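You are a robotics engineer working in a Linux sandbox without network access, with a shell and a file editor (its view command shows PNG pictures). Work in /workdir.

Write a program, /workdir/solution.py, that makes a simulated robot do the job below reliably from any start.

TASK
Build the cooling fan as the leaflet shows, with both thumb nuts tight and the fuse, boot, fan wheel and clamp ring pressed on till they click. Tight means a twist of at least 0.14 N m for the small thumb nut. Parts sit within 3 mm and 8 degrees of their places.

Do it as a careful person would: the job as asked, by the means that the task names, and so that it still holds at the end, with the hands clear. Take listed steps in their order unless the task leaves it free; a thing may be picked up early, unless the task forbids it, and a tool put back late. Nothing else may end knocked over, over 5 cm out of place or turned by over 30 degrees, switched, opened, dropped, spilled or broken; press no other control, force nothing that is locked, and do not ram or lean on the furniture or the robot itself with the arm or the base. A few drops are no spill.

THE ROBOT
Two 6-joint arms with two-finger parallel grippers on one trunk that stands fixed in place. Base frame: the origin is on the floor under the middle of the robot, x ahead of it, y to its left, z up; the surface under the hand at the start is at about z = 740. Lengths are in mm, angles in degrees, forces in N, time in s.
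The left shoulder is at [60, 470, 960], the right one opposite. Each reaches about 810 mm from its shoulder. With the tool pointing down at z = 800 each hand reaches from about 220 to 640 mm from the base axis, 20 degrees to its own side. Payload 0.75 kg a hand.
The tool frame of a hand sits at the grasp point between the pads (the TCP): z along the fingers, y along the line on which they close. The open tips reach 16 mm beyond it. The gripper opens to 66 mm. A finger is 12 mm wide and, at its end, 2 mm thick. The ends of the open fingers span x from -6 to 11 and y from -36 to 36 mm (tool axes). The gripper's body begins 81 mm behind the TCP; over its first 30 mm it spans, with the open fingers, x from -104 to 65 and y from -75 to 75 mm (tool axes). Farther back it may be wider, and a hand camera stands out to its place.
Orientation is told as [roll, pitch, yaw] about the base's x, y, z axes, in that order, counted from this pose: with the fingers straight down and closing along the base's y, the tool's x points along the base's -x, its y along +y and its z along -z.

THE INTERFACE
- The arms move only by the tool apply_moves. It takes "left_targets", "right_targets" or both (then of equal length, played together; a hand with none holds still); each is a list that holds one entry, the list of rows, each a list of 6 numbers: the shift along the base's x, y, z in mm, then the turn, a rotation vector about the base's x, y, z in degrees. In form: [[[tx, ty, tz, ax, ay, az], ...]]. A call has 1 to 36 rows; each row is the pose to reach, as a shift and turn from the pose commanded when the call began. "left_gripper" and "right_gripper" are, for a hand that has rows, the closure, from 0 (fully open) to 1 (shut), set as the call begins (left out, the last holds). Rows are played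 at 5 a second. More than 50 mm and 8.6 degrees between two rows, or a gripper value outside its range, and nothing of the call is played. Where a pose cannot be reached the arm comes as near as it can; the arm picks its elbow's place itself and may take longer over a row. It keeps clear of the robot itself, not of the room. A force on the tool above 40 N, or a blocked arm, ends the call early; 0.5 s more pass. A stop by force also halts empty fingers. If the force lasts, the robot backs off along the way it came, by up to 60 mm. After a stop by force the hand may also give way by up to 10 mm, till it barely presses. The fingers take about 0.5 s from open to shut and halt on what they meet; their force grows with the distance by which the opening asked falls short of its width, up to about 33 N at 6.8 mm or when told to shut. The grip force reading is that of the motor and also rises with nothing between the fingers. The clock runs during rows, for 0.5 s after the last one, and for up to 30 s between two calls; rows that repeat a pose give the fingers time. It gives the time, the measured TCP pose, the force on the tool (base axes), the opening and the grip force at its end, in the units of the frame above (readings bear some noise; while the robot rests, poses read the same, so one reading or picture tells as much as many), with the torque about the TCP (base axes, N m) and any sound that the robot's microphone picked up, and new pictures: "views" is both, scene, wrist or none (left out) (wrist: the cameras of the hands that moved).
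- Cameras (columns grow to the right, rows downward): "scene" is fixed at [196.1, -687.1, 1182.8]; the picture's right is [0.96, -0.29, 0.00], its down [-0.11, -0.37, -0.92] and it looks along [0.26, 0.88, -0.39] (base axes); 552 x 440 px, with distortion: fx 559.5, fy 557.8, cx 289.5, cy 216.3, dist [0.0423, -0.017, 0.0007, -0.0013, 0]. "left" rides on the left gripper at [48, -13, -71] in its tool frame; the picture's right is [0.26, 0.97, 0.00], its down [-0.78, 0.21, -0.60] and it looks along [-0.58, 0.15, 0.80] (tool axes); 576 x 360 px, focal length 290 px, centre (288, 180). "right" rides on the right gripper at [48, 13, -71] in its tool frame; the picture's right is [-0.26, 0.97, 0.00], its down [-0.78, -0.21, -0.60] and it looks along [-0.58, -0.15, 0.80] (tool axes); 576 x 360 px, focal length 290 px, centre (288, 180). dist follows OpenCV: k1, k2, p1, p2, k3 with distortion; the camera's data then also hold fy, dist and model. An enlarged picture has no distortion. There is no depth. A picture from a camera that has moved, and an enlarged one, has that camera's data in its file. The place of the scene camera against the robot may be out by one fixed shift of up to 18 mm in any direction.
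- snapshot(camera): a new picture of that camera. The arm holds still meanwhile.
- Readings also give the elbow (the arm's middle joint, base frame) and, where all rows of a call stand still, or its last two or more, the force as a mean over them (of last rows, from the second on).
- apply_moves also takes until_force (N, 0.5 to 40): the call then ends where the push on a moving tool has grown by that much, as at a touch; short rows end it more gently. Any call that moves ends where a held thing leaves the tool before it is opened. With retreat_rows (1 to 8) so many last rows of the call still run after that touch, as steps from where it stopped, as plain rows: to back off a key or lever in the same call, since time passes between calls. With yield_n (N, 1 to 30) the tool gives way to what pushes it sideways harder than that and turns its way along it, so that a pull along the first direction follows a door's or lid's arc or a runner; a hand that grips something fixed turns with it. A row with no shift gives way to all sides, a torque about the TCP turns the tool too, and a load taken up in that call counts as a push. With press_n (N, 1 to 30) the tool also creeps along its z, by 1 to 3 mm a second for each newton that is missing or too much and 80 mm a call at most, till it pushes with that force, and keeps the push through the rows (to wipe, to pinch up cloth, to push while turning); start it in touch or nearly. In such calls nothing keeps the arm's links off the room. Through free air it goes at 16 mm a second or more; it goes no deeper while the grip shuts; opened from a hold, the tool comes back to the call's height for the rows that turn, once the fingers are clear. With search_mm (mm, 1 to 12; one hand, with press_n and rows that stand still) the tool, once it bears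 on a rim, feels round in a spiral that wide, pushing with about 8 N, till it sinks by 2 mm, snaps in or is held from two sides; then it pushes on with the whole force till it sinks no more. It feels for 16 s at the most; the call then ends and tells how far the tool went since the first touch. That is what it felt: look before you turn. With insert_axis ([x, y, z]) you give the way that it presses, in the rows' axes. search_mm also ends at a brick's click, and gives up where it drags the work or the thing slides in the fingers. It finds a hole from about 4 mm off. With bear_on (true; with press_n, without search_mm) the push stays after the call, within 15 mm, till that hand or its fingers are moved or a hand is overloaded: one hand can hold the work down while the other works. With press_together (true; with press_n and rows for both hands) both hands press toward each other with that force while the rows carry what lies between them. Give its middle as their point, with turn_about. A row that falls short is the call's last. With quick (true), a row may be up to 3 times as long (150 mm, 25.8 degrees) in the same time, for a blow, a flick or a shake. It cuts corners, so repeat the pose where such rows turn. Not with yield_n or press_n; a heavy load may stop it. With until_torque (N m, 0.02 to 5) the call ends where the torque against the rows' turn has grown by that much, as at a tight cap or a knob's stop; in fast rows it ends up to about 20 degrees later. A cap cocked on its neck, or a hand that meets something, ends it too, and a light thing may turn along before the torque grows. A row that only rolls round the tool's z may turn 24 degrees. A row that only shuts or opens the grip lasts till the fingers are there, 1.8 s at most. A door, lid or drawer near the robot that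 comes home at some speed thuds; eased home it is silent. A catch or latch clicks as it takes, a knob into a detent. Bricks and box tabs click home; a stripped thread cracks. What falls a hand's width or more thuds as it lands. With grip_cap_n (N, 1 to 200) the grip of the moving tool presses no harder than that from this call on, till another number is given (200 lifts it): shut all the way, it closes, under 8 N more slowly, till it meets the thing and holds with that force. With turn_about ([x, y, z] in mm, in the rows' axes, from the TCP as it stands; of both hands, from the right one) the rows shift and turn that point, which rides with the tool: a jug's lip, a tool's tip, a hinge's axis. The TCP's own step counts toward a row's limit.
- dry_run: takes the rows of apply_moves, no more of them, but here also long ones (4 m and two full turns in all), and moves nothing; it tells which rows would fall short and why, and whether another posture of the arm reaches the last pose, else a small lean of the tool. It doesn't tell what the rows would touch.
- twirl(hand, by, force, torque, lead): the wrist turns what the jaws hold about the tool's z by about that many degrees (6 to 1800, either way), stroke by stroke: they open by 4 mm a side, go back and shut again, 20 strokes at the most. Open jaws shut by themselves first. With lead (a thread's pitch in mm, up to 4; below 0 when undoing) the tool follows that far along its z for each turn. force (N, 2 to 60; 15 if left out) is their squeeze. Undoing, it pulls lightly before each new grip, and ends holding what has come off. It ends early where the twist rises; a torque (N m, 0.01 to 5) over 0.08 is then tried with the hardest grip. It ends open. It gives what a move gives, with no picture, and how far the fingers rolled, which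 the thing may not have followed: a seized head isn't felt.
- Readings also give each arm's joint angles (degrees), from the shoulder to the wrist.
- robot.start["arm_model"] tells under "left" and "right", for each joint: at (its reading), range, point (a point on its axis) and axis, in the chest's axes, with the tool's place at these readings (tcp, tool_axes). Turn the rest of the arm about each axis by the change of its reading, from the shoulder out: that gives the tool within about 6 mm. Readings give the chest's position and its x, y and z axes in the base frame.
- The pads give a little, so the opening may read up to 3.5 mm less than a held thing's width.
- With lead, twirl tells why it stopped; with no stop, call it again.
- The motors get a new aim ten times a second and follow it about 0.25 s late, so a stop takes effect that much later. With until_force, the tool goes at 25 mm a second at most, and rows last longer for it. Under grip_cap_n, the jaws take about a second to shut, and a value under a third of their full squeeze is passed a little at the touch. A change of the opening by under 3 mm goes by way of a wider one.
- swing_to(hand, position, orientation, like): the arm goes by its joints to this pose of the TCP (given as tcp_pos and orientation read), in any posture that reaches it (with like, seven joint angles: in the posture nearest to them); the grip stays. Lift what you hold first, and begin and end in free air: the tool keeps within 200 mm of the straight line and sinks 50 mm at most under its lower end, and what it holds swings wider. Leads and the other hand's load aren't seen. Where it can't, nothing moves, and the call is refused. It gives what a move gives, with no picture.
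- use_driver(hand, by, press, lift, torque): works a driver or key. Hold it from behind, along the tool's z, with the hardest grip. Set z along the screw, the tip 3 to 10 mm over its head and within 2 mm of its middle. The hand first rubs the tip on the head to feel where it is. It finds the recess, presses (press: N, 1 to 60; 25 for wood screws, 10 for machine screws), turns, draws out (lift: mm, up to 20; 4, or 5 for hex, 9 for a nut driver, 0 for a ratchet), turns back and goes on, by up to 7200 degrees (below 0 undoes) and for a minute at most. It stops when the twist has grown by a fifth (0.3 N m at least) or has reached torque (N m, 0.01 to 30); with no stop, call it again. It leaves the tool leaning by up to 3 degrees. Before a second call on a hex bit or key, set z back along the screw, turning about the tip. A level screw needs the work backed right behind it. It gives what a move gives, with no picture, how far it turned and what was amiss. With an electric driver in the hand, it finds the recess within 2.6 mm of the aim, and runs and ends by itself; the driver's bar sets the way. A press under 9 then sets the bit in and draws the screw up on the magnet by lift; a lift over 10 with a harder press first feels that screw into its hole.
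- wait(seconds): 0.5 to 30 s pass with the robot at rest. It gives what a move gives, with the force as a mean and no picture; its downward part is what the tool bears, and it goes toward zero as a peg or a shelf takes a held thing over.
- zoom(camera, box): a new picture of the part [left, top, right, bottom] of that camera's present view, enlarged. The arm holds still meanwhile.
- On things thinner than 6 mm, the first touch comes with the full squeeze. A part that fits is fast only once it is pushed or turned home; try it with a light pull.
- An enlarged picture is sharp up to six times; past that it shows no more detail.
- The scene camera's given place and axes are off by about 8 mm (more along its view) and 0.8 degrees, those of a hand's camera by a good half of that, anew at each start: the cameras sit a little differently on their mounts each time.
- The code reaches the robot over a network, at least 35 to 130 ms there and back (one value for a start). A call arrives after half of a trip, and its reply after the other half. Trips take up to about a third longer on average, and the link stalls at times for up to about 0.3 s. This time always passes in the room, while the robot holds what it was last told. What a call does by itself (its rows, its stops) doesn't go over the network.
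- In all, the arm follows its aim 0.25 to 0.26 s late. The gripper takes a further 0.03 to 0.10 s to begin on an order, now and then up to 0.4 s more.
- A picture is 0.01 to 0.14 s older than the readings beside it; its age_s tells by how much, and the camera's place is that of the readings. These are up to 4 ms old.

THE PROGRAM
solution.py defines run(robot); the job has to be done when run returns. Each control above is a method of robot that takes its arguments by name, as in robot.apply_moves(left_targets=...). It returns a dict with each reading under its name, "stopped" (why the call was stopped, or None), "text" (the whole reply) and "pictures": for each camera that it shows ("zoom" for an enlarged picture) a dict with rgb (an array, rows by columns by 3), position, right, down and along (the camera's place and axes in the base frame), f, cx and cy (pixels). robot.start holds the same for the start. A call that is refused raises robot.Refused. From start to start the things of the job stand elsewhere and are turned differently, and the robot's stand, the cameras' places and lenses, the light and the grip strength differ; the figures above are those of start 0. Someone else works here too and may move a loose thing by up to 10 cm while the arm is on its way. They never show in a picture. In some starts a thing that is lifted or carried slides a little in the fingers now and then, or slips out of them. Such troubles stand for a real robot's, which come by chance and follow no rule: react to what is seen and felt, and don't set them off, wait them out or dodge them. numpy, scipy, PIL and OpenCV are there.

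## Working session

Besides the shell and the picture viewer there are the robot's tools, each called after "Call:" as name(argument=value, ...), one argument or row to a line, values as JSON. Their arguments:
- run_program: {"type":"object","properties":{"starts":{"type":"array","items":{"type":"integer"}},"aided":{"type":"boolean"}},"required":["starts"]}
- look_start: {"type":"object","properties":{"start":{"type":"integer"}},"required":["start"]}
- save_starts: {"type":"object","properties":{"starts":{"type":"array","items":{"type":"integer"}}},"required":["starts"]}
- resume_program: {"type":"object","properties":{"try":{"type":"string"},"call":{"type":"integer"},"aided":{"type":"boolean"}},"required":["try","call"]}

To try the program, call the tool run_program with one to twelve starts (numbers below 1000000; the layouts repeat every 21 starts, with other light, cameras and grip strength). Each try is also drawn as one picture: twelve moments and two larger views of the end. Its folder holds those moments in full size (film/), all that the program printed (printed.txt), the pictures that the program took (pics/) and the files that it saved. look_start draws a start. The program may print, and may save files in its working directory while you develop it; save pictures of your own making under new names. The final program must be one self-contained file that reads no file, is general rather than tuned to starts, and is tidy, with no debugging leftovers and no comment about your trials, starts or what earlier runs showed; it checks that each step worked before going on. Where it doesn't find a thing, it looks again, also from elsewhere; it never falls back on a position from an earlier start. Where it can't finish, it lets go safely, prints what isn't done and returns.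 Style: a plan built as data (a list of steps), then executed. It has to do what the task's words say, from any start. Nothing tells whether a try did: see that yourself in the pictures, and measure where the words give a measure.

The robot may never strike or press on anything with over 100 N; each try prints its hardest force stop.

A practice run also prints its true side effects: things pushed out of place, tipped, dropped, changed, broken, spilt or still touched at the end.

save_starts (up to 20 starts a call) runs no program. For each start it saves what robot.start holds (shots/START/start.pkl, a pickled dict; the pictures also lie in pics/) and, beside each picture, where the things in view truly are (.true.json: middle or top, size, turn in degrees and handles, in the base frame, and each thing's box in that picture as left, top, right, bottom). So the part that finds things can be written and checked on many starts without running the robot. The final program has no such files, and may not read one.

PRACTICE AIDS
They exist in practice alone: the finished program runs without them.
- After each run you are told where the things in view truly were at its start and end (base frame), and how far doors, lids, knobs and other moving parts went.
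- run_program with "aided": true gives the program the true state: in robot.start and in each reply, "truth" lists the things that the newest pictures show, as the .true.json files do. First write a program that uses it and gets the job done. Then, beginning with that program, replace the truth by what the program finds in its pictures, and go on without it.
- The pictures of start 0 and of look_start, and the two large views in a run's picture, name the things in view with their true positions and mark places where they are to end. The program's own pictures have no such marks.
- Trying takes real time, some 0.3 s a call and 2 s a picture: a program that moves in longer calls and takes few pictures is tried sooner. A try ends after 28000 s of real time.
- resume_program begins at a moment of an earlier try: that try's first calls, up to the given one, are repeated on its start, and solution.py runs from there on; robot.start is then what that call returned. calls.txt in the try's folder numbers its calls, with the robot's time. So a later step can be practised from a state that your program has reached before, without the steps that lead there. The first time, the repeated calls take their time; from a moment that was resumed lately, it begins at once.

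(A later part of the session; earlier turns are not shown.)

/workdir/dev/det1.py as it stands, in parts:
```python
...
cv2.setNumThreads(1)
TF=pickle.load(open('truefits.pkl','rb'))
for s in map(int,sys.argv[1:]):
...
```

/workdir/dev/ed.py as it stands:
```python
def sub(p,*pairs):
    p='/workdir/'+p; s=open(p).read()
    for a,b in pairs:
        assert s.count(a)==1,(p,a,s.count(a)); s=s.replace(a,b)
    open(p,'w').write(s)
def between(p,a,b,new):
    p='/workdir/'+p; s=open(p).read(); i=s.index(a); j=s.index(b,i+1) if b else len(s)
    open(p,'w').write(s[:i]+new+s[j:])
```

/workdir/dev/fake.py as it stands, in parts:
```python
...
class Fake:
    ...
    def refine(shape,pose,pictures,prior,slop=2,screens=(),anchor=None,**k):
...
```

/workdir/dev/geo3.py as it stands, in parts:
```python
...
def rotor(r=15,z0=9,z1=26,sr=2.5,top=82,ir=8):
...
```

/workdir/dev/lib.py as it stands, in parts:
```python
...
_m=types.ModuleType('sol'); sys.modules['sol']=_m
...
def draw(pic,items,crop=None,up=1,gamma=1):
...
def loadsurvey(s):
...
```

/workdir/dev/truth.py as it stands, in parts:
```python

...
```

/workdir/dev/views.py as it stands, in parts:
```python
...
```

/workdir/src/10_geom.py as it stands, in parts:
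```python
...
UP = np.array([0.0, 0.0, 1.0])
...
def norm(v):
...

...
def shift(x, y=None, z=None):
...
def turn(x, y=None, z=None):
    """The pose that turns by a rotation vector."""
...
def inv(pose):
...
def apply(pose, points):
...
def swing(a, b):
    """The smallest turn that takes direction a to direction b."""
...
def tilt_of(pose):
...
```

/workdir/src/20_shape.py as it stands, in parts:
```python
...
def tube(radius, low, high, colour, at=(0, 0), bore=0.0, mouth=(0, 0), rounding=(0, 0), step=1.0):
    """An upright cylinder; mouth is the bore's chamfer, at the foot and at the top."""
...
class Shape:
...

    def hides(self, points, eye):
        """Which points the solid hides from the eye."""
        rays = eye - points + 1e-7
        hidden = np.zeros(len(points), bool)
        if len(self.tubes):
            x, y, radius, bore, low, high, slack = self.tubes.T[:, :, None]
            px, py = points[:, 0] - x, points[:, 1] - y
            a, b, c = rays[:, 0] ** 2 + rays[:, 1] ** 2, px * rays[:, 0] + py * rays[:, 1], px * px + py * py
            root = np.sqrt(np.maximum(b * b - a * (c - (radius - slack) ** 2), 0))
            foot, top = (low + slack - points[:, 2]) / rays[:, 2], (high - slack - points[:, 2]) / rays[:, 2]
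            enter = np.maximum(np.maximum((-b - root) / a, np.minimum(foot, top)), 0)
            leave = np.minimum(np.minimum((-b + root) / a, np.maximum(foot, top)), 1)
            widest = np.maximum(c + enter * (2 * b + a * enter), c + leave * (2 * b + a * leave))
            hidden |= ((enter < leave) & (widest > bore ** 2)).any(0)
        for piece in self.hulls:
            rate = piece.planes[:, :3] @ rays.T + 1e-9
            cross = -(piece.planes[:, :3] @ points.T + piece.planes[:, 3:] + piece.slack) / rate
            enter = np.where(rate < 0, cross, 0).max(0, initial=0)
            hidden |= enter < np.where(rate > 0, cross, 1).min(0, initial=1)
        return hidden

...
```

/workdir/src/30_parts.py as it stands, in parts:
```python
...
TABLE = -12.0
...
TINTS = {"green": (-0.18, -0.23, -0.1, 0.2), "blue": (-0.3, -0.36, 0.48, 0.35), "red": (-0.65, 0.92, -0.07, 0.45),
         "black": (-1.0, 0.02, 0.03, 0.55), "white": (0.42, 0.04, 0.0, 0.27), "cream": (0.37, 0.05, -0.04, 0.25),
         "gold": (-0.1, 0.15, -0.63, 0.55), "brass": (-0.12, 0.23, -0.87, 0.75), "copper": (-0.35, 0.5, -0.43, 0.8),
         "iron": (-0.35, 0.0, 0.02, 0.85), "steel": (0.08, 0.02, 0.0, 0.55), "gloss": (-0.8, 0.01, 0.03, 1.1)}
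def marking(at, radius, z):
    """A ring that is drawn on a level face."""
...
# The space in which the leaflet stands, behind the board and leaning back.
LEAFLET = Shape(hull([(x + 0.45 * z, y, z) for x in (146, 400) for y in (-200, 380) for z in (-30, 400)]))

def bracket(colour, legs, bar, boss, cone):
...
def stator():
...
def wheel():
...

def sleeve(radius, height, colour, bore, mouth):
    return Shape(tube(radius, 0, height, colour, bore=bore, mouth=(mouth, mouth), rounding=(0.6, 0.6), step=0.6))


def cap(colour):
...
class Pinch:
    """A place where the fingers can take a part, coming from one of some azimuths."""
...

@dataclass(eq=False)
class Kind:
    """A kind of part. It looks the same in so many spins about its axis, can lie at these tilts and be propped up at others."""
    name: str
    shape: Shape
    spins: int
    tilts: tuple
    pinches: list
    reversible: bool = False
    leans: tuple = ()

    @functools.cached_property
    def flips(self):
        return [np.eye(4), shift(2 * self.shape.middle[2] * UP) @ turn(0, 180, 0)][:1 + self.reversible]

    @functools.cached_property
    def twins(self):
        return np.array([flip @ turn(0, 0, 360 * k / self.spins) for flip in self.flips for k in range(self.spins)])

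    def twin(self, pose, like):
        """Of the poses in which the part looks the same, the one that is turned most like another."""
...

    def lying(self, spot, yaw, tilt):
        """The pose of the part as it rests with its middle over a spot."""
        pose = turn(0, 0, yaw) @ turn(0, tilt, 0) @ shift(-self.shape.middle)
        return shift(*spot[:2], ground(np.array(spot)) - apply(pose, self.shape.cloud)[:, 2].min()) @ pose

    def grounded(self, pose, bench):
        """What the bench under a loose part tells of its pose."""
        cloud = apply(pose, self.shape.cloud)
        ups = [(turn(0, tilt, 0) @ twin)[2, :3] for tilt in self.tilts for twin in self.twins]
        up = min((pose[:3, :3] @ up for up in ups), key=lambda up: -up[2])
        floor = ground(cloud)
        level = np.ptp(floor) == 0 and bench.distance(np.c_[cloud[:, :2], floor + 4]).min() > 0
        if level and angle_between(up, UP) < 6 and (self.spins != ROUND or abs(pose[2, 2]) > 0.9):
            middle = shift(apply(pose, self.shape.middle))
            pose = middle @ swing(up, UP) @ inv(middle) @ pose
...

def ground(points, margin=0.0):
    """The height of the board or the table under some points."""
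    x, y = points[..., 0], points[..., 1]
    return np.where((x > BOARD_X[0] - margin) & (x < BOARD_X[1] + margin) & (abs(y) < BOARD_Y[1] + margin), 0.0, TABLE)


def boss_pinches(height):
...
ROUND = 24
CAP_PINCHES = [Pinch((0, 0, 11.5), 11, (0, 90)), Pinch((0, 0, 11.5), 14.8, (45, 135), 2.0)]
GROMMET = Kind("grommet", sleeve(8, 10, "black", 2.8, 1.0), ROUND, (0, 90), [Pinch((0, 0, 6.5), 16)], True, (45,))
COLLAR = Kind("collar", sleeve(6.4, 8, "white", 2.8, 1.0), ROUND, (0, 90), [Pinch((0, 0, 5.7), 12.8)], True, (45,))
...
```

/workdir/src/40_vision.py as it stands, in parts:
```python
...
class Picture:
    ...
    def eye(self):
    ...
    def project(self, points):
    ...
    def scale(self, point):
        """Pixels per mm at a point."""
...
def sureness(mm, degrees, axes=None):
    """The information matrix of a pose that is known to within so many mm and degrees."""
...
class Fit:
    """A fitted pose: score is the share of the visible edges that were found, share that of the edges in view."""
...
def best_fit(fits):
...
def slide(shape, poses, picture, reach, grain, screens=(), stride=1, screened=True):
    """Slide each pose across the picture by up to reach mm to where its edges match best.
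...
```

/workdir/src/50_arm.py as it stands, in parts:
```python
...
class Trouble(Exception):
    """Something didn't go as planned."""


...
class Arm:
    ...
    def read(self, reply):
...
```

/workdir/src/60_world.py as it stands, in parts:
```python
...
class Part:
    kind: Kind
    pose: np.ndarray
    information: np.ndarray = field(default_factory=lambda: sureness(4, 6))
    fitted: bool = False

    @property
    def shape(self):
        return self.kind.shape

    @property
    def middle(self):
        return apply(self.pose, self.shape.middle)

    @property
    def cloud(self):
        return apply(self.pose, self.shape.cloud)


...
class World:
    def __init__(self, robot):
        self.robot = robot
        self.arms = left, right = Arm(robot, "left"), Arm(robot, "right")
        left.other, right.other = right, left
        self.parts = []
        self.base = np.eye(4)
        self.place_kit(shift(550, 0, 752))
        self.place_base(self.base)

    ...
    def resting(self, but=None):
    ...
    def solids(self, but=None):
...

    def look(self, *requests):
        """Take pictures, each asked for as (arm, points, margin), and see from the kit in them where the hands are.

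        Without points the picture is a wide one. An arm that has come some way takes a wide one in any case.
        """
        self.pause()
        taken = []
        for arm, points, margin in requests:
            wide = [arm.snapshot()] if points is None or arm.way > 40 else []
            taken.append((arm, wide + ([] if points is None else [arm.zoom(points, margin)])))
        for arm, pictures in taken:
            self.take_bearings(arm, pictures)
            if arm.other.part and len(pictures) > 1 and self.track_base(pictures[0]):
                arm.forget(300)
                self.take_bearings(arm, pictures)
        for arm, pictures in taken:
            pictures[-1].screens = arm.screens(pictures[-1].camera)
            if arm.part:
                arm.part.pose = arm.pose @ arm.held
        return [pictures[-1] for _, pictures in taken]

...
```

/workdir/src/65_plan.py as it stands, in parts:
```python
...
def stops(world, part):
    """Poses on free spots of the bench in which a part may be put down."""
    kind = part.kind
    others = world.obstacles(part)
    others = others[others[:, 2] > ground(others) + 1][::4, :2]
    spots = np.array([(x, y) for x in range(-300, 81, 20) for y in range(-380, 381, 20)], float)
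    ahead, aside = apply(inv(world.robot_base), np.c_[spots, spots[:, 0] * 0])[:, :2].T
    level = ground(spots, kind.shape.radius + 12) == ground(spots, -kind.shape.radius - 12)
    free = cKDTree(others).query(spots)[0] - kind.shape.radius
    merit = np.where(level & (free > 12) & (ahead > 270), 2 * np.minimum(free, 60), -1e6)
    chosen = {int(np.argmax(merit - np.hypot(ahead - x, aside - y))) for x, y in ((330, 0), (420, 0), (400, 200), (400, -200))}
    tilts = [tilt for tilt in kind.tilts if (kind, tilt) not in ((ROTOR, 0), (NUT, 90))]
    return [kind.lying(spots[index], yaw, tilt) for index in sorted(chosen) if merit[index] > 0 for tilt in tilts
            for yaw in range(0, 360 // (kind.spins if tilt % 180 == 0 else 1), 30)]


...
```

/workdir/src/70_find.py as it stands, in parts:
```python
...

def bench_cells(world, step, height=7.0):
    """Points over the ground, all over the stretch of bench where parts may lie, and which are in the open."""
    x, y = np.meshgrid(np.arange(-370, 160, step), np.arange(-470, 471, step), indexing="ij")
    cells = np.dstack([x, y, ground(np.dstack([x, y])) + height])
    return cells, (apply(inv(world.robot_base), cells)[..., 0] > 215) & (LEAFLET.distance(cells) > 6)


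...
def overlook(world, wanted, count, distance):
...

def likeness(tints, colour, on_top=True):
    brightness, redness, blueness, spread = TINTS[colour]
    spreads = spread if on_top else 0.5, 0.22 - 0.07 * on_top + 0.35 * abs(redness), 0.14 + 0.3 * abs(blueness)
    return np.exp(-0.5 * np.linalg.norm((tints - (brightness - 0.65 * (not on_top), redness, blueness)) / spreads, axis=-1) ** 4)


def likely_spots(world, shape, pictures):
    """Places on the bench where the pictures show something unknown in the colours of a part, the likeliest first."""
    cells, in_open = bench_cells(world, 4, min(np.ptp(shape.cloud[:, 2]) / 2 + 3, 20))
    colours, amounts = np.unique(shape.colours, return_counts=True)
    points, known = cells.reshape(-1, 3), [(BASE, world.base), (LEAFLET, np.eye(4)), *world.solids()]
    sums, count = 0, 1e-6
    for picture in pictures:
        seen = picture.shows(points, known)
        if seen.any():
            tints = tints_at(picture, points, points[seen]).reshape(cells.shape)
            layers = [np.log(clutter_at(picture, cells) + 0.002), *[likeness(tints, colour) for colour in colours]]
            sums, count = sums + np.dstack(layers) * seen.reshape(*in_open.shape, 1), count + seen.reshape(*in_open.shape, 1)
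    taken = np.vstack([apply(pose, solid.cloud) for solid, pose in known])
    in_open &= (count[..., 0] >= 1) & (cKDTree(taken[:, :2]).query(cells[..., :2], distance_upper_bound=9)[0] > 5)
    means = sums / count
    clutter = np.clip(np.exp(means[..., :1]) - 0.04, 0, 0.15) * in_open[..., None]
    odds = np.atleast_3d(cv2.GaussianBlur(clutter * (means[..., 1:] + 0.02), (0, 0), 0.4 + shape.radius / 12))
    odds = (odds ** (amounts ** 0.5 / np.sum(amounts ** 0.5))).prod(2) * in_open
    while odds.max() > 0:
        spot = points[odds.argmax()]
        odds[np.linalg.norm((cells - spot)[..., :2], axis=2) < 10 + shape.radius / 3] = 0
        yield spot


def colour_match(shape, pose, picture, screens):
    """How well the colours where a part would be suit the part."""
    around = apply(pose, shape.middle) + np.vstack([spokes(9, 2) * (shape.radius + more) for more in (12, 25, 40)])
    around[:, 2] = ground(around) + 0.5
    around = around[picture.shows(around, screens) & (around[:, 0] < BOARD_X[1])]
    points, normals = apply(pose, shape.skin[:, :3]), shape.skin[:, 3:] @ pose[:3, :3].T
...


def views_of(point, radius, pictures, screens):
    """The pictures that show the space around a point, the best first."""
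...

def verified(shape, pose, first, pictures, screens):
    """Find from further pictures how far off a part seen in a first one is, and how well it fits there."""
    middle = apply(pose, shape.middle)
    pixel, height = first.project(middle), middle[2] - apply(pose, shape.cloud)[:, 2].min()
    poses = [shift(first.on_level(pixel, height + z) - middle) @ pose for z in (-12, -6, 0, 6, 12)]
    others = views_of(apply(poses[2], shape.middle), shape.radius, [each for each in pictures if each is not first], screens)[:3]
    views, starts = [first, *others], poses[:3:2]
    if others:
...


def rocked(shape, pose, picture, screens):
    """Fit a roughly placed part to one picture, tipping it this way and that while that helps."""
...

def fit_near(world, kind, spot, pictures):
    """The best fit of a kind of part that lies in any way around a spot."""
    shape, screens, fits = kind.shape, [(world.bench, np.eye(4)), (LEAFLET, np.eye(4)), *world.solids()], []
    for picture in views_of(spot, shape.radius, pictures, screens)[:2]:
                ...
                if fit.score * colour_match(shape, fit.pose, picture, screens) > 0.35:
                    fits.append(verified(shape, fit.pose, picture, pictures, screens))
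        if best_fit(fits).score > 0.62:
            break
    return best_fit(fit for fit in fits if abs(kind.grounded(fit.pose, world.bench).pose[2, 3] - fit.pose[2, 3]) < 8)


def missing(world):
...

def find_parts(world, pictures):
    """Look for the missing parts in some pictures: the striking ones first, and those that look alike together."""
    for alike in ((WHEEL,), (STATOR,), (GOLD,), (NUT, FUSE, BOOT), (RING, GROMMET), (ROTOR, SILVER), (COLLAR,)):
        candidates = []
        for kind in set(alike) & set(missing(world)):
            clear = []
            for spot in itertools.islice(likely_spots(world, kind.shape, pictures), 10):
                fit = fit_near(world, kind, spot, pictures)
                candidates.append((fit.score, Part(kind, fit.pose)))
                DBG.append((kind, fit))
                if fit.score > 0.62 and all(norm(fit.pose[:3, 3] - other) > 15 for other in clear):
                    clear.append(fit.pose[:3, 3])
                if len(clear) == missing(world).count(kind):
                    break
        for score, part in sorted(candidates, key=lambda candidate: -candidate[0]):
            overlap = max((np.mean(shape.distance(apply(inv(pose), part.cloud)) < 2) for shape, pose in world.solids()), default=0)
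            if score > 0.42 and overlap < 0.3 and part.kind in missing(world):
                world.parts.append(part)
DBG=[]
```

```bash
cd /workdir; cp -r src /tmp/src_bak1; python - <<'EOF'
exec(open('dev/ed.py').read())
sub('src/20_shape.py',('''    def hides(self, points, eye):''','''    def summit(self, points):
        """The height of the solid's top over or under some points."""
        best = np.full(len(points), -1e3)
        for x, y, radius, _, _, high, _ in self.tubes:
            best = np.where(np.hypot(points[:, 0] - x, points[:, 1] - y) < radius, np.maximum(best, high), best)
        for piece in self.hulls:
            sides, upward = piece.planes[:, :2] @ points[:, :2].T + piece.planes[:, 3:], piece.planes[:, 2:3]
            top = (-sides / np.maximum(upward, 1e-6))[upward[:, 0] > 0.01].min(0)
            best = np.where((sides + upward * top).max(0) < 0.01, np.maximum(best, top), best)
        return best

    def hides(self, points, eye):'''))
between('src/30_parts.py','    def lying(self','def ground(points','''    def lying(self, spot, yaw, tilt):
        """The pose of the part as it rests on a spot."""
        pose = turn(0, 0, yaw) @ turn(0, tilt, 0) @ shift(-self.shape.middle)
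        return shift(spot - UP * apply(pose, self.shape.cloud)[:, 2].min()) @ pose

    def laid_flat(self, pose, floor):
        """The nearest pose in which the part rests on a level floor."""
        ups = [pose[:3, :3] @ (turn(0, tilt, 0) @ twin)[2, :3] for tilt in self.tilts for twin in self.twins]
        middle = shift(apply(pose, self.shape.middle))
        pose = middle @ swing(max(ups, key=lambda up: up[2]), UP) @ inv(middle) @ pose
        return shift(0, 0, floor - apply(pose, self.shape.cloud)[:, 2].min()) @ pose


''')
between('src/30_parts.py','@dataclass(eq=False)\nclass Kind','    @functools.cached_property\n    def flips','''@dataclass(eq=False)
class Kind:
    """A kind of part. It looks the same in so many spins about its axis, can lie at these tilts and be propped up at others.

    The crown is the height at which the fingertips can press it down, and their opening for that.
    """
    name: str
    shape: Shape
    spins: int
    tilts: tuple
    pinches: list
    crown: tuple
    reversible: bool = False
    leans: tuple = ()
    slotted: bool = False

''')
between('src/30_parts.py','GROMMET = Kind','KIT = {','''GROMMET = Kind("grommet", sleeve(8, 10, "black", 2.8), ROUND, (0, 90), [Pinch((0, 0, 6.5), 16)], (10, 9.5), True, (45,))
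COLLAR = Kind("collar", sleeve(6.4, 8, "white", 2.8), ROUND, (0, 90), [Pinch((0, 0, 5.7), 12.8)], (8, 8.5), True, (45,))
RING = Kind("clamp ring", sleeve(9.8, 9, "gloss", 5.9), ROUND, (0, 90), [Pinch((0, 0, 6.2), 19.6)], (9, 15), True, (45,))
SILVER = Kind("silver bracket", bracket("steel", 12, (0, 8), (0, 10.5), 3.1), 2, (0, 90, 180), boss_pinches(6.7), (10.5, 13))
GOLD = Kind("gold bracket", bracket("gold", 18, (10, 18), (10, 21), 0), 2, (0, 90, 180), boss_pinches(16), (21, 12))
FUSE = Kind("fuse", cap("red"), 2, (0, 90, 180), CAP_PINCHES, (17, 2), slotted=True)
BOOT = Kind("boot", cap("blue"), 2, (0, 90, 180), CAP_PINCHES, (17, 2), slotted=True)
WHEEL = Kind("fan wheel", wheel(), 5, (0,),
             [Pinch((0, 0, 28.5), 20, range(0, 72, 12)), Pinch((0, 0, 37.5), 12, range(0, 72, 12), 1.5)], (41, 2), leans=(18,))
STATOR = Kind("stator", stator(), 1, (-11,), [Pinch((26, 0, 21.3), 38, (0, 180))], (16, 35), leans=(5,))
ROTOR = Kind("rotor", rotor(), ROUND, (0, 90), [Pinch((0, 0, 40), 4.8, depth=2), Pinch((0, 0, 70), 4.8, depth=2)], (26.8, 14))
NUT = Kind("thumb nut", nut(), ROUND, (0, 64, 90, 180), [Pinch((0, 0, 14.8), 22)], (19.1, 11))
''')
sub('src/30_parts.py',('''def sleeve(radius, height, colour, bore, mouth):
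    return Shape(tube(radius, 0, height, colour, bore=bore, mouth=(mouth, mouth), rounding=(0.6, 0.6), step=0.6))
''','''def rotor():
    return Shape(tube(15, 10.4, 26.8, "iron", rounding=(0.8, 0.8)), marking((0, 0), 8.9, 26.8),
                 tube(2.4, 0, 82, "steel", rounding=(0.6, 0.6)))


def nut():
    return Shape(tube(11, 9, 19.1, "brass", bore=2.8, rounding=(1.5, 1.5), step=0.8), marking((0, 0), 10.1, 19.1),
                 tube(6.5, 0, 10, "brass", bore=2.9, mouth=(1.2, 0), rounding=(0.5, 0), step=0.8))


def sleeve(radius, height, colour, bore):
    return Shape(tube(radius, 0, height, colour, bore=bore, mouth=(1, 1), rounding=(0.6, 0.6), step=0.6))
'''),
('''        ups = [pose[:3, :3] @ (turn(0, tilt, 0) @ twin)[2, :3] for tilt in self.tilts for twin in self.twins]
''','''        twins = [*self.twins, *(self.twins @ turn(0, 0, 90) if self.slotted else ())]
        ups = [pose[:3, :3] @ (turn(0, tilt, 0) @ twin)[2, :3] for tilt in self.tilts for twin in twins]
'''))

sub('src/60_world.py',
('''    fitted: bool = False
''','''    fitted: bool = False
    slot_seen: bool = False
    needs_new_hold: bool = False
    failed_grips: list = field(default_factory=list)
'''),
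('''        self.parts = []
''','''        self.parts, self.last_seen = [], {}
'''),
('''    def look(self, *requests):''','''    def screens(self, but=None):
        return [(self.bench, np.eye(4)), *self.solids(but)]

    def holder(self, part):
        return next((arm for arm in self.arms if arm.part is part), None)

    def lose(self, part):
        self.parts.remove(part)
        self.last_seen[part.kind] = part.middle

    def floor(self, points):
        """The height of what is under some points: the table, the board, the base or what is built on it."""
        built = [part.shape.summit(apply(inv(part.pose), points)) + part.pose[2, 3] for part in self.parts if part.fitted]
        return np.max([ground(points), self.bench.summit(points), *built], 0)

    def grounded(self, part):
        """What the bench tells of a loose part's pose: as it would be propped up, and as it would lie flat if it can."""
        cloud, floor = part.cloud, self.floor(part.cloud)
        height = min(cloud[:, 2].min() - TABLE, self.bench.distance(cloud).min())
        fits = [Fit(shift(0, 0, -height) @ part.pose, information=sureness((99, 99, 1.5 if height < 7 else 99), 99))]
        if np.ptp(floor) < 1 and abs(cloud[:, 2].min() - floor[0]) < 7:
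            fits.append(Fit(part.kind.laid_flat(part.pose, floor[0]), information=sureness((99, 99, 0.8), (0.1, 0.1, 99))))
        return fits

    def look(self, *requests):'''))

sub('src/70_find.py',
('''    cells = np.dstack([x, y, ground(np.dstack([x, y])) + height])
''','''    cells = np.dstack([x, y, x * 0.0])
    cells[..., 2] = world.floor(cells.reshape(-1, 3)).reshape(x.shape) + height
'''),
('''    cells, in_open = bench_cells(world, 4, min(np.ptp(shape.cloud[:, 2]) / 2 + 3, 20))
''','''    height = min(np.ptp(shape.cloud[:, 2]) / 2 + 3, 20)
    cells, in_open = bench_cells(world, 4, height)
'''),
('''    taken = np.vstack([apply(pose, solid.cloud) for solid, pose in known])
''','''    taken = np.vstack([LEAFLET.cloud, *[part.cloud for part in world.parts if not part.fitted]])
'''),
('        yield spot\n','        yield spot - height * UP\n'),
('for more in (12, 25, 40)])','for more in (6, 14, 25, 40, 90)])'),
('''def verified(shape, pose, first, pictures, screens):''','''def verified(shape, pose, floor, first, pictures, screens):'''),
('''first.project(middle), middle[2] - apply''','''first.project(middle), floor + middle[2] - apply'''),
('''poses[:3:2]''','''poses[2:3]'''),
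('''kind.shape, [(world.bench, np.eye(4)), (LEAFLET, np.eye(4)), *world.solids()], []''','''kind.shape, [(LEAFLET, np.eye(4)), *world.screens()], []'''),
('''                    fits.append(verified(shape, fit.pose, picture, pictures, screens))
''','''                    fit = verified(shape, fit.pose, spot[2], picture, pictures, screens)
                    fits += [fit] * can_lie(world, Part(kind, fit.pose))
'''),
('''    return best_fit(fit for fit in fits if abs(kind.grounded(fit.pose, world.bench).pose[2, 3] - fit.pose[2, 3]) < 8)
''','''    return best_fit(fits)
'''),
('''def fit_near''','''def can_lie(world, part):
    """Whether a part would rest on something, without being inside anything."""
    gaps = np.min([part.cloud[:, 2] - TABLE, *[shape.distance(apply(inv(pose), part.cloud)) for shape, pose in world.screens()]], 0)
    inside = np.mean([shape.distance(apply(inv(pose), part.cloud)) < 2 for shape, pose in [(LEAFLET, np.eye(4)), *world.solids()]], 1)
    return bool(-6 < gaps.min() < 8 and inside.max() < 0.45)


def fit_near'''))
between('src/70_find.py','def find_parts',None,'''def find_parts(world, pictures):
    """Look for the missing parts in some pictures: the striking ones first, and those that look alike together."""
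    for alike in ((WHEEL,), (STATOR,), (GOLD,), (NUT,), (FUSE,), (BOOT,), (GROMMET, RING), (SILVER,), (ROTOR,), (COLLAR,)):
        if set(alike).isdisjoint(missing(world)):
            continue
        candidates, spots = [], itertools.islice(likely_spots(world, alike[0].shape, pictures), 10)
        for spot in [*spots, None]:
            if spot is not None:
                fit, kind = max(((fit_near(world, kind, spot, pictures), kind) for kind in alike), key=lambda entry: entry[0].score)
                candidates.append((fit.score, Part(kind, fit.pose)))
            for score, part in sorted(candidates, key=lambda candidate: -candidate[0]):
                if score > (SEEN if spot is None else CLEARLY_SEEN) and part.kind in missing(world) and can_lie(world, part):
                    world.parts.append(part)
            if set(alike).isdisjoint(missing(world)):
                break


def refit(world, part, pictures, reach, prior):
    """Fit a part to pictures, starting from what is known of it; the first picture is searched that far."""
    screens = world.screens(part)

    def fitted(pose, slop):
        return refine(part.shape, pose, pictures, prior.information, slop, screens, prior.pose, size_doubt=0.015)

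    slid = slide(part.shape, [prior.pose], pictures[0], reach, 0.7, screens)
    return best_fit([fitted(prior.pose, 1.0), *[fitted(pose, slop) for _, pose in slid for slop in (1.0, 2.5)]])


def fit_over(world, part, pictures, seat, height):
    """Fit a part that is on its seat or hangs up to some height over it."""
    return best_fit(refit(world, part, pictures, 3, Fit(shift(0, 0, z) @ seat, information=sureness((0.8, 0.8, 4), 2.5)))
                    for z in np.arange(0, height + 4, 4))


def forget_moved(world, pictures):
    """Drop the loose parts that some pictures show not to be where they were."""
    for part in [part for part in world.resting() if not part.fitted]:
        views = views_of(part.middle, part.shape.radius, pictures, world.screens(part))[:3]
        fits = [refit(world, part, [view], 5, Fit(part.pose, information=sureness(3, 3))) for view in views if view.scale(part.middle) > 1.7]
        if any(fit.share > 0.8 for fit in fits) and best_fit(fits).score < SEEN:
            world.lose(part)


def search(world, step):
    """Look for the part of a step: around where it was last seen, then all over the bench and from nearer by."""
    kind, seat = step.kind, world.base @ step.seat
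    cells, in_open = bench_cells(world, 30)
    cells, wanting = cells[in_open], missing(world).count(kind)
    rounds = [(cells[(abs(cells[:, 1]) < 390) & (cells[:, 0] > -300)], 8, 360), (cells, 12, 280)]
    if kind in world.last_seen:
        rounds.insert(0, (cells[np.argsort(np.linalg.norm((cells - world.last_seen[kind])[:, :2], axis=1))[:50]], 3, 290))
    for wanted, count, distance in rounds:
        pictures = overlook(world, wanted, count, distance)
        forget_moved(world, pictures)
        views = views_of(apply(seat, kind.shape.middle), kind.shape.radius, pictures, world.screens())[:3]
        if kind in world.last_seen and views:
            fit = fit_over(world, Part(kind, seat), views, seat, step.gates[0])
            if fit.score > SEEN + 0.05:
                world.parts.append(Part(kind, fit.pose))
        find_parts(world, pictures)
        if missing(world).count(kind) < wanting:
            return
    raise Trouble(f"the {kind.name} is nowhere to be seen", 4)
''')
sub('src/70_find.py',('''def bench_cells(''','''# Shares of a part's edges that have to be found.
SEEN, CLEARLY_SEEN = 0.42, 0.6


def bench_cells('''),('0.62:\n            break\n    return best_fit(fits)','CLEARLY_SEEN:\n            break\n    return best_fit(fits)'))
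sub('src/50_arm.py',('''    """Something didn't go as planned."""
''','''    """Something didn't go as planned; weight tells how much of the patience for a step that uses up."""

    def __init__(self, message, weight=1.0):
        super().__init__(message)
        self.weight = weight
'''))
sub('src/65_plan.py',('''    spots = np.array([(x, y) for x in range(-300, 81, 20) for y in range(-380, 381, 20)], float)
    ahead, aside = apply(inv(world.robot_base), np.c_[spots, spots[:, 0] * 0])[:, :2].T
''','''    spots = np.array([(x, y, 0) for x in range(-300, 81, 20) for y in range(-380, 381, 20)], float)
    spots[:, 2] = ground(spots)
    ahead, aside = apply(inv(world.robot_base), spots)[:, :2].T
'''),('query(spots)[0]','query(spots[:, :2])[0]'))
sub('dev/det1.py',("TF=pickle.load(open('truefits.pkl','rb'))","import lib; DBG=[]; _o=fit_near\ndef _f(w,k,*a):\n    f=_o(w,k,*a); DBG.append((k,f)); return f\nlib._m.fit_near=_f"))
EOF
cd dev; export OMP_NUM_THREADS=1 OPENBLAS_NUM_THREADS=1; (python det1.py 43 47 4 9 42 44 48 49 50 51 > /tmp/d1 2>&1 & python det1.py 56 59 52 53 54 55 57 58 61 62 > /tmp/d2 2>&1; wait) & sleep 100; cat /tmp/d1 /tmp/d2
```

```text
50 126s lo 0 clamp ring hi 0.45 clamp ring['grommet'] | tilt silver bracket 175/0; MISS clamp ring [-114. -245.    4.] 0.00
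56 61s lo 0.65 collar hi 0.5 grommet['clamp ring'] | 
61 101s lo 0 clamp ring hi 0.51 collar['fan wheel'] | MISS clamp ring [  7. 128.   4.] 0.00; FALSE clamp ring [-65. 173.   3.]
```

```bash
pgrep -af det1.py; cat /tmp/d1 /tmp/d2 | tr -d '\000'; cd /workdir; grep -n "^def \|^class " src/70_find.py src/80_skills.py | cut -d'(' -f1 | tr '\n' ' '
```

```text
43 99s lo 0.59 clamp ring hi 0.58 clamp ring['grommet'] | tilt clamp ring 42/0
47 103s lo 0.58 stator hi 0.49 grommet['clamp ring'] | 
4 61s lo 0 clamp ring hi 0.54 collar[ 49. -22.  13.] | tilt collar 23/0; MISS clamp ring [-237. -305.   -8.] 0.00
9 68s lo 0.27 clamp ring hi 0.59 collar[145. 269.   4.] | MISS clamp ring [-113.  130.    4.] 0.27
42 43s lo 0 collar hi 0.48 grommet['clamp ring'] | MISS collar [-25. 324.  -8.] 0.00; FALSE collar [ 49. -42.  12.]
44 37s lo 0 collar hi 0.6 collar[49. -6. 13.] | MISS collar [ -35. -144.    4.] 0.00; FALSE collar [49. -6. 13.]
48 35s lo 0 clamp ring hi 0.38 clamp ring['grommet'] | MISS clamp ring [  68. -122.    4.] 0.00
49 37s lo 0.51 collar hi 0.58 collar[50.  7. 12.] | MISS collar [-229.  -65.   -8.] 0.51; FALSE collar [50.  7. 12.]
50 73s lo 0 clamp ring hi 0.46 clamp ring['grommet'] | tilt silver bracket 175/0; MISS clamp ring [-114. -245.    4.] 0.00
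51 32s lo 0.54 clamp ring hi 0.37 clamp ring['rotor'] | tilt clamp ring 41/0
56 61s lo 0.65 collar hi 0.5 grommet['clamp ring'] | 
59 115s lo 0.58 stator hi 0.48 grommet['clamp ring'] | tilt clamp ring 40/0
52 96s lo 0.38 clamp ring hi 0.4 clamp ring['grommet'] | MISS clamp ring [-107.  105.    4.] 0.38
53 31s lo 0.6 silver bracket hi 0.55 grommet['clamp ring'] | 
54 60s lo 0.42 clamp ring hi 0.47 clamp ring['grommet'] | MISS clamp ring [  66. -131.    4.] 0.42
55 41s lo 0.57 rotor hi 0.48 grommet['clamp ring'] | 
57 42s lo 0 clamp ring hi 0.47 clamp ring[ 58. -39.  16.] | tilt fan wheel 20/0; MISS clamp ring [-106. -178.    4.] 0.00; FALSE clamp ring [ 58. -39.  16.]
58 33s lo 0.62 stator hi 0.5 grommet['clamp ring'] | 
61 45s lo 0 clamp ring hi 0.46 collar[50.  3. 11.] | MISS clamp ring [  7. 128.   4.] 0.00
62 30s lo 0.61 silver bracket hi 0.63 grommet['clamp ring'] | 
src/70_find.py:6:def aimed src/70_find.py:14:def facing src/70_find.py:19:def scene_picture src/70_find.py:25:def spot_kit src/70_find.py:32:def find_kit src/70_find.py:49:def calibrate src/70_find.py:76:def bench_cells src/70_find.py:84:def outlooks src/70_find.py:103:def overlook src/70_find.py:112:def clutter_at src/70_find.py:122:def tints_at src/70_find.py:128:def likeness src/70_find.py:134:def likely_spots src/70_find.py:159:def colour_match src/70_find.py:175:def views_of src/70_find.py:182:def verified src/70_find.py:200:def rocked src/70_find.py:214:def can_lie src/70_find.py:221:def fit_near src/70_find.py:243:def missing src/70_find.py:247:def find_parts src/70_find.py:264:def refit src/70_find.py:275:def fit_over src/70_find.py:281:def forget_moved src/70_find.py:290:def search src/80_skills.py:6:def refit src/80_skills.py:17:def inspect src/80_skills.py:26:def reach_down src/80_skills.py:39:def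 pick src/80_skills.py:68:def post_watcher src/80_skills.py:90:def measure_load src/80_skills.py:99:def wiggle src/80_skills.py:105:def lower src/80_skills.py:122:class Seating: src/80_skills.py:164:def seat_part src/80_skills.py:174:def put_down src/80_skills.py:184:def release src/80_skills.py:195:def check_seat 
```

```bash
cd /workdir/dev; export OMP_NUM_THREADS=1 OPENBLAS_NUM_THREADS=1; python - <<'EOF'
from lib import *
rows=[]
for s in (4,9,48,50,52,57):
    w,P,T=loadsurvey(s); t=[t for t in T if t.kind is RING][0]; shape=RING.shape; scr=w.screens(); spot=t.middle-4.5*UP; r=[]
    for picture in (views_of(spot, shape.radius, P, scr)*3)[:3]:
        m,pose=slide(shape,[RING.lying(spot,0,0)],picture,11,.9,stride=2,screened=False)[0]
        f0=refine(shape,pose,[picture],sureness((5,5,.5),12,picture.camera),3,scr,stride=2); f1=refine(shape,pose,[picture],sureness((5,5,.5),1,picture.camera),1,scr); f=rocked(shape,pose,picture,scr)
        print(s,'%.2f col %.2f'%(m,colour_match(shape,pose,picture,scr)),'%.2f/%d %.2f/%d %.2f/%d'%(f0.score,tilt_of(f0.pose),f1.score,tilt_of(f1.pose),f.score,tilt_of(f.pose)),end=' | ')
        c=picture.project(t.middle); q=copy.copy(picture); o=np.clip(c.astype(int)-40,0,None); q.rgb=picture.rgb[o[1]:o[1]+80,o[0]:o[0]+80]; q.centre=picture.centre-o
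        r+= [cv2.resize(draw(q,it,up=3,gamma=.6),(240,240)) for it in ([],[(shape,pose)])]
    print(); rows.append(np.hstack(r))
cv2.imwrite('/tmp/a.png',np.vstack(rows)[...,::-1])
EOF
```

```text
4 1.08 col 1.00 0.83/3 0.77/0 0.83/3 | 4 1.08 col 1.00 0.81/4 0.75/1 0.81/4 | 4 1.08 col 1.00 0.83/3 0.77/0 0.83/3 | 
9 0.76 col 0.28 0.39/10 0.70/0 0.69/0 | 9 0.87 col 0.51 0.55/5 0.54/0 0.55/5 | 9 1.03 col 0.49 0.78/4 0.73/0 0.78/4 | 
48 0.93 col 0.20 0.80/1 0.79/0 0.80/1 | 48 1.11 col 0.19 0.80/1 0.75/0 0.80/1 | 48 0.98 col 0.32 0.82/1 0.80/0 0.82/1 | 
50 1.23 col 0.26 0.81/2 0.83/1 0.81/2 | 50 1.06 col 0.20 0.85/0 0.84/0 0.85/0 | 50 1.17 col 0.28 0.86/2 0.89/0 0.86/2 | 
52 1.00 col 0.20 0.67/2 0.59/1 0.67/2 | 52 1.15 col 0.35 0.77/0 0.76/0 0.77/0 | 52 0.77 col 0.57 0.62/4 0.65/1 0.71/4 | 
57 1.18 col 1.00 0.72/7 0.80/1 0.72/7 | 57 1.07 col 0.27 0.83/3 0.84/1 0.83/3 | 57 1.08 col 0.18 0.80/2 0.79/0 0.80/2 | 
```

View /tmp/a.png

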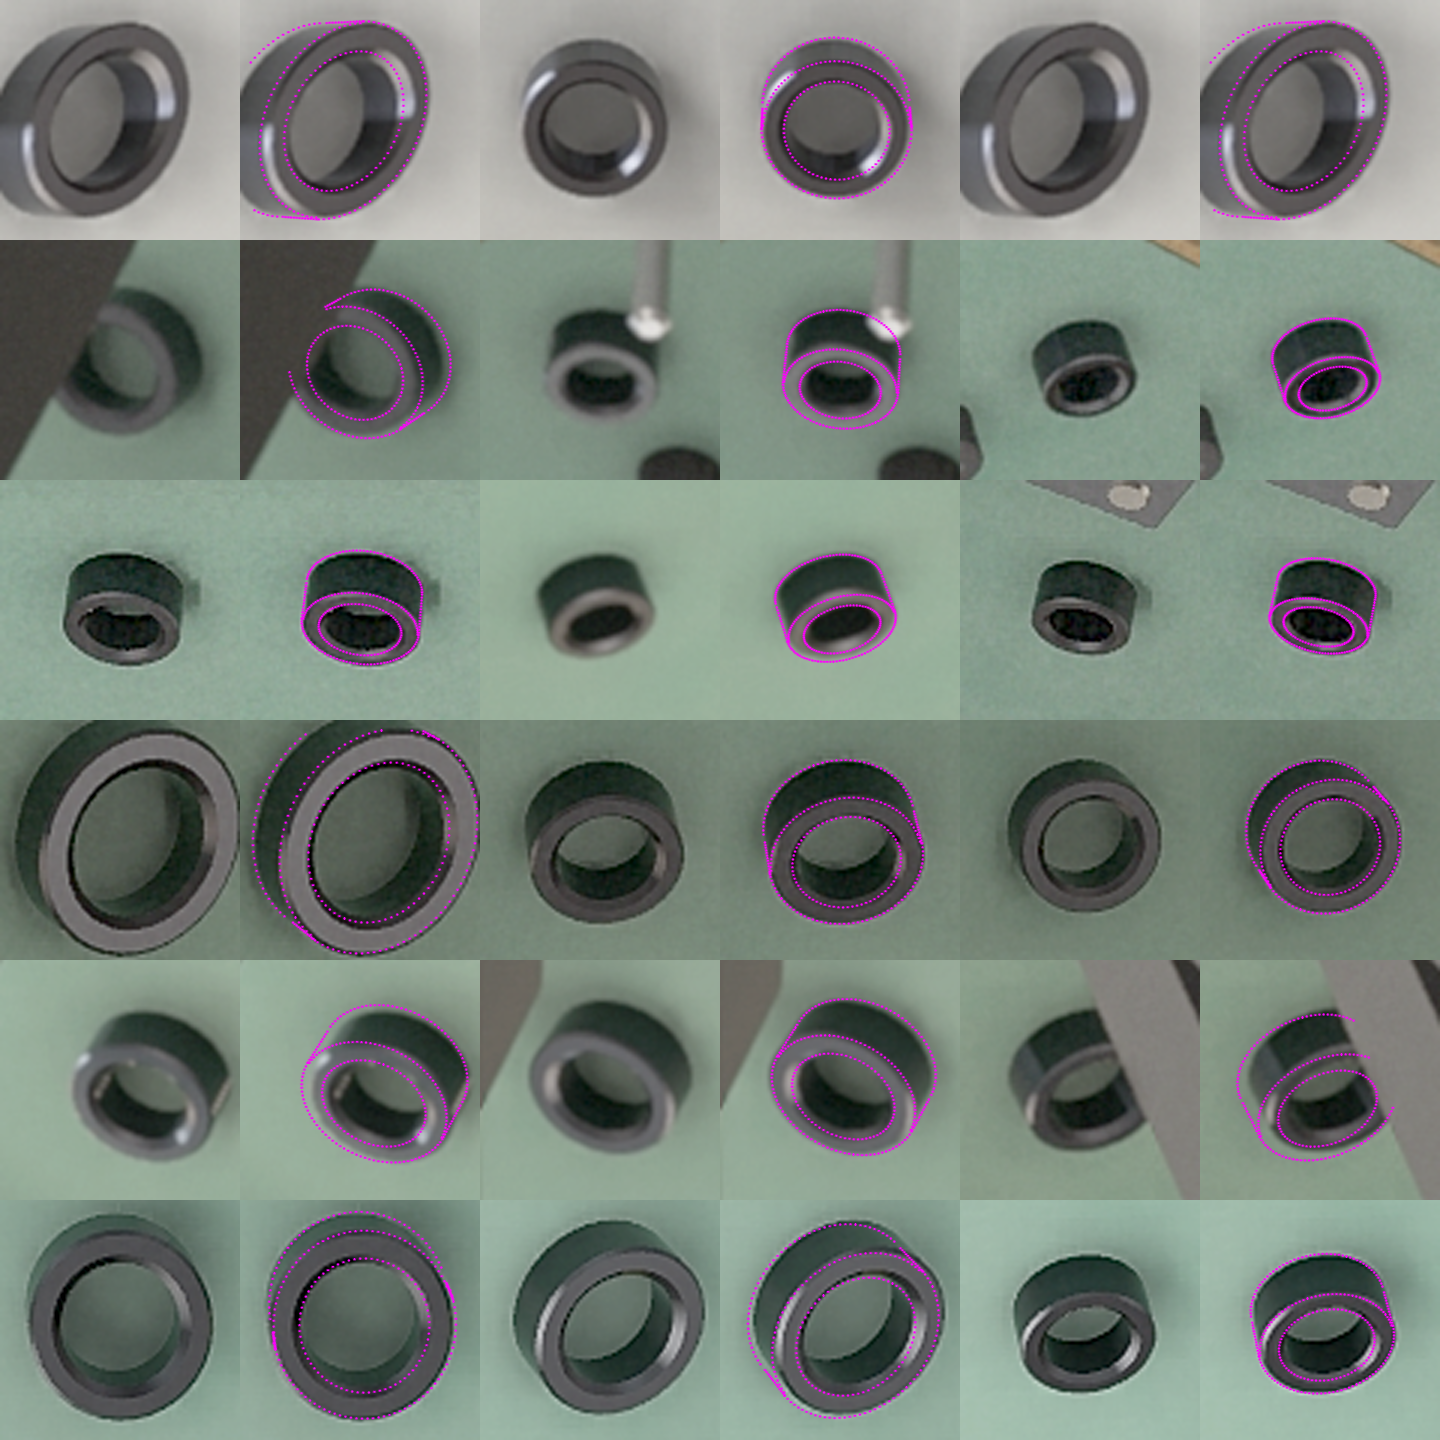

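```bash
cd /workdir; python - <<'EOF'
exec(open('dev/ed.py').read())
between('src/70_find.py','def likeness','def likely_spots','''def likeness(tints, colour, on_top=True):
    """How well tints suit a colour. Faces to the side are darker and mirror the ground."""
    *usual, spread = TINTS[colour]
    shade, spreads = ((0, 0, 0), (spread, 0.15, 0.14)) if on_top else ((-0.65, -0.1, -0.02), (0.6, 0.36, 0.2))
    return np.exp(-0.5 * np.linalg.norm((tints - usual - shade) / (spreads + np.abs(usual) * (0, 0.35, 0.3)), axis=-1) ** 4)


''')
sub('src/70_find.py',('return bool(-6 < gaps.min() < 8 and inside.max() < 0.45)','return bool(-6 < gaps.min() < 8 and np.mean(gaps < -0.5) < 0.4 and inside.max() < 0.45)'),
('''(LEAFLET, np.eye(4)), *world.solids()]], 1)''','''(LEAFLET, shift(-4, 0, 0)), *world.solids()]], 1)'''),
('alike[0].shape, pictures), 10)','alike[0].shape, pictures), 14)'))
sub('src/30_parts.py',('for x in (146, 400)','for x in (144, 400)'))
EOF
cd dev; export OMP_NUM_THREADS=1 OPENBLAS_NUM_THREADS=1; (python det1.py 43 47 4 9 42 44 48 49 50 51 > /tmp/d1 2>&1 & python det1.py 56 59 52 53 54 55 57 58 61 62 > /tmp/d2 2>&1; wait) > /dev/null 2>&1 &
sleep 20; echo started
```

```text
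started
```

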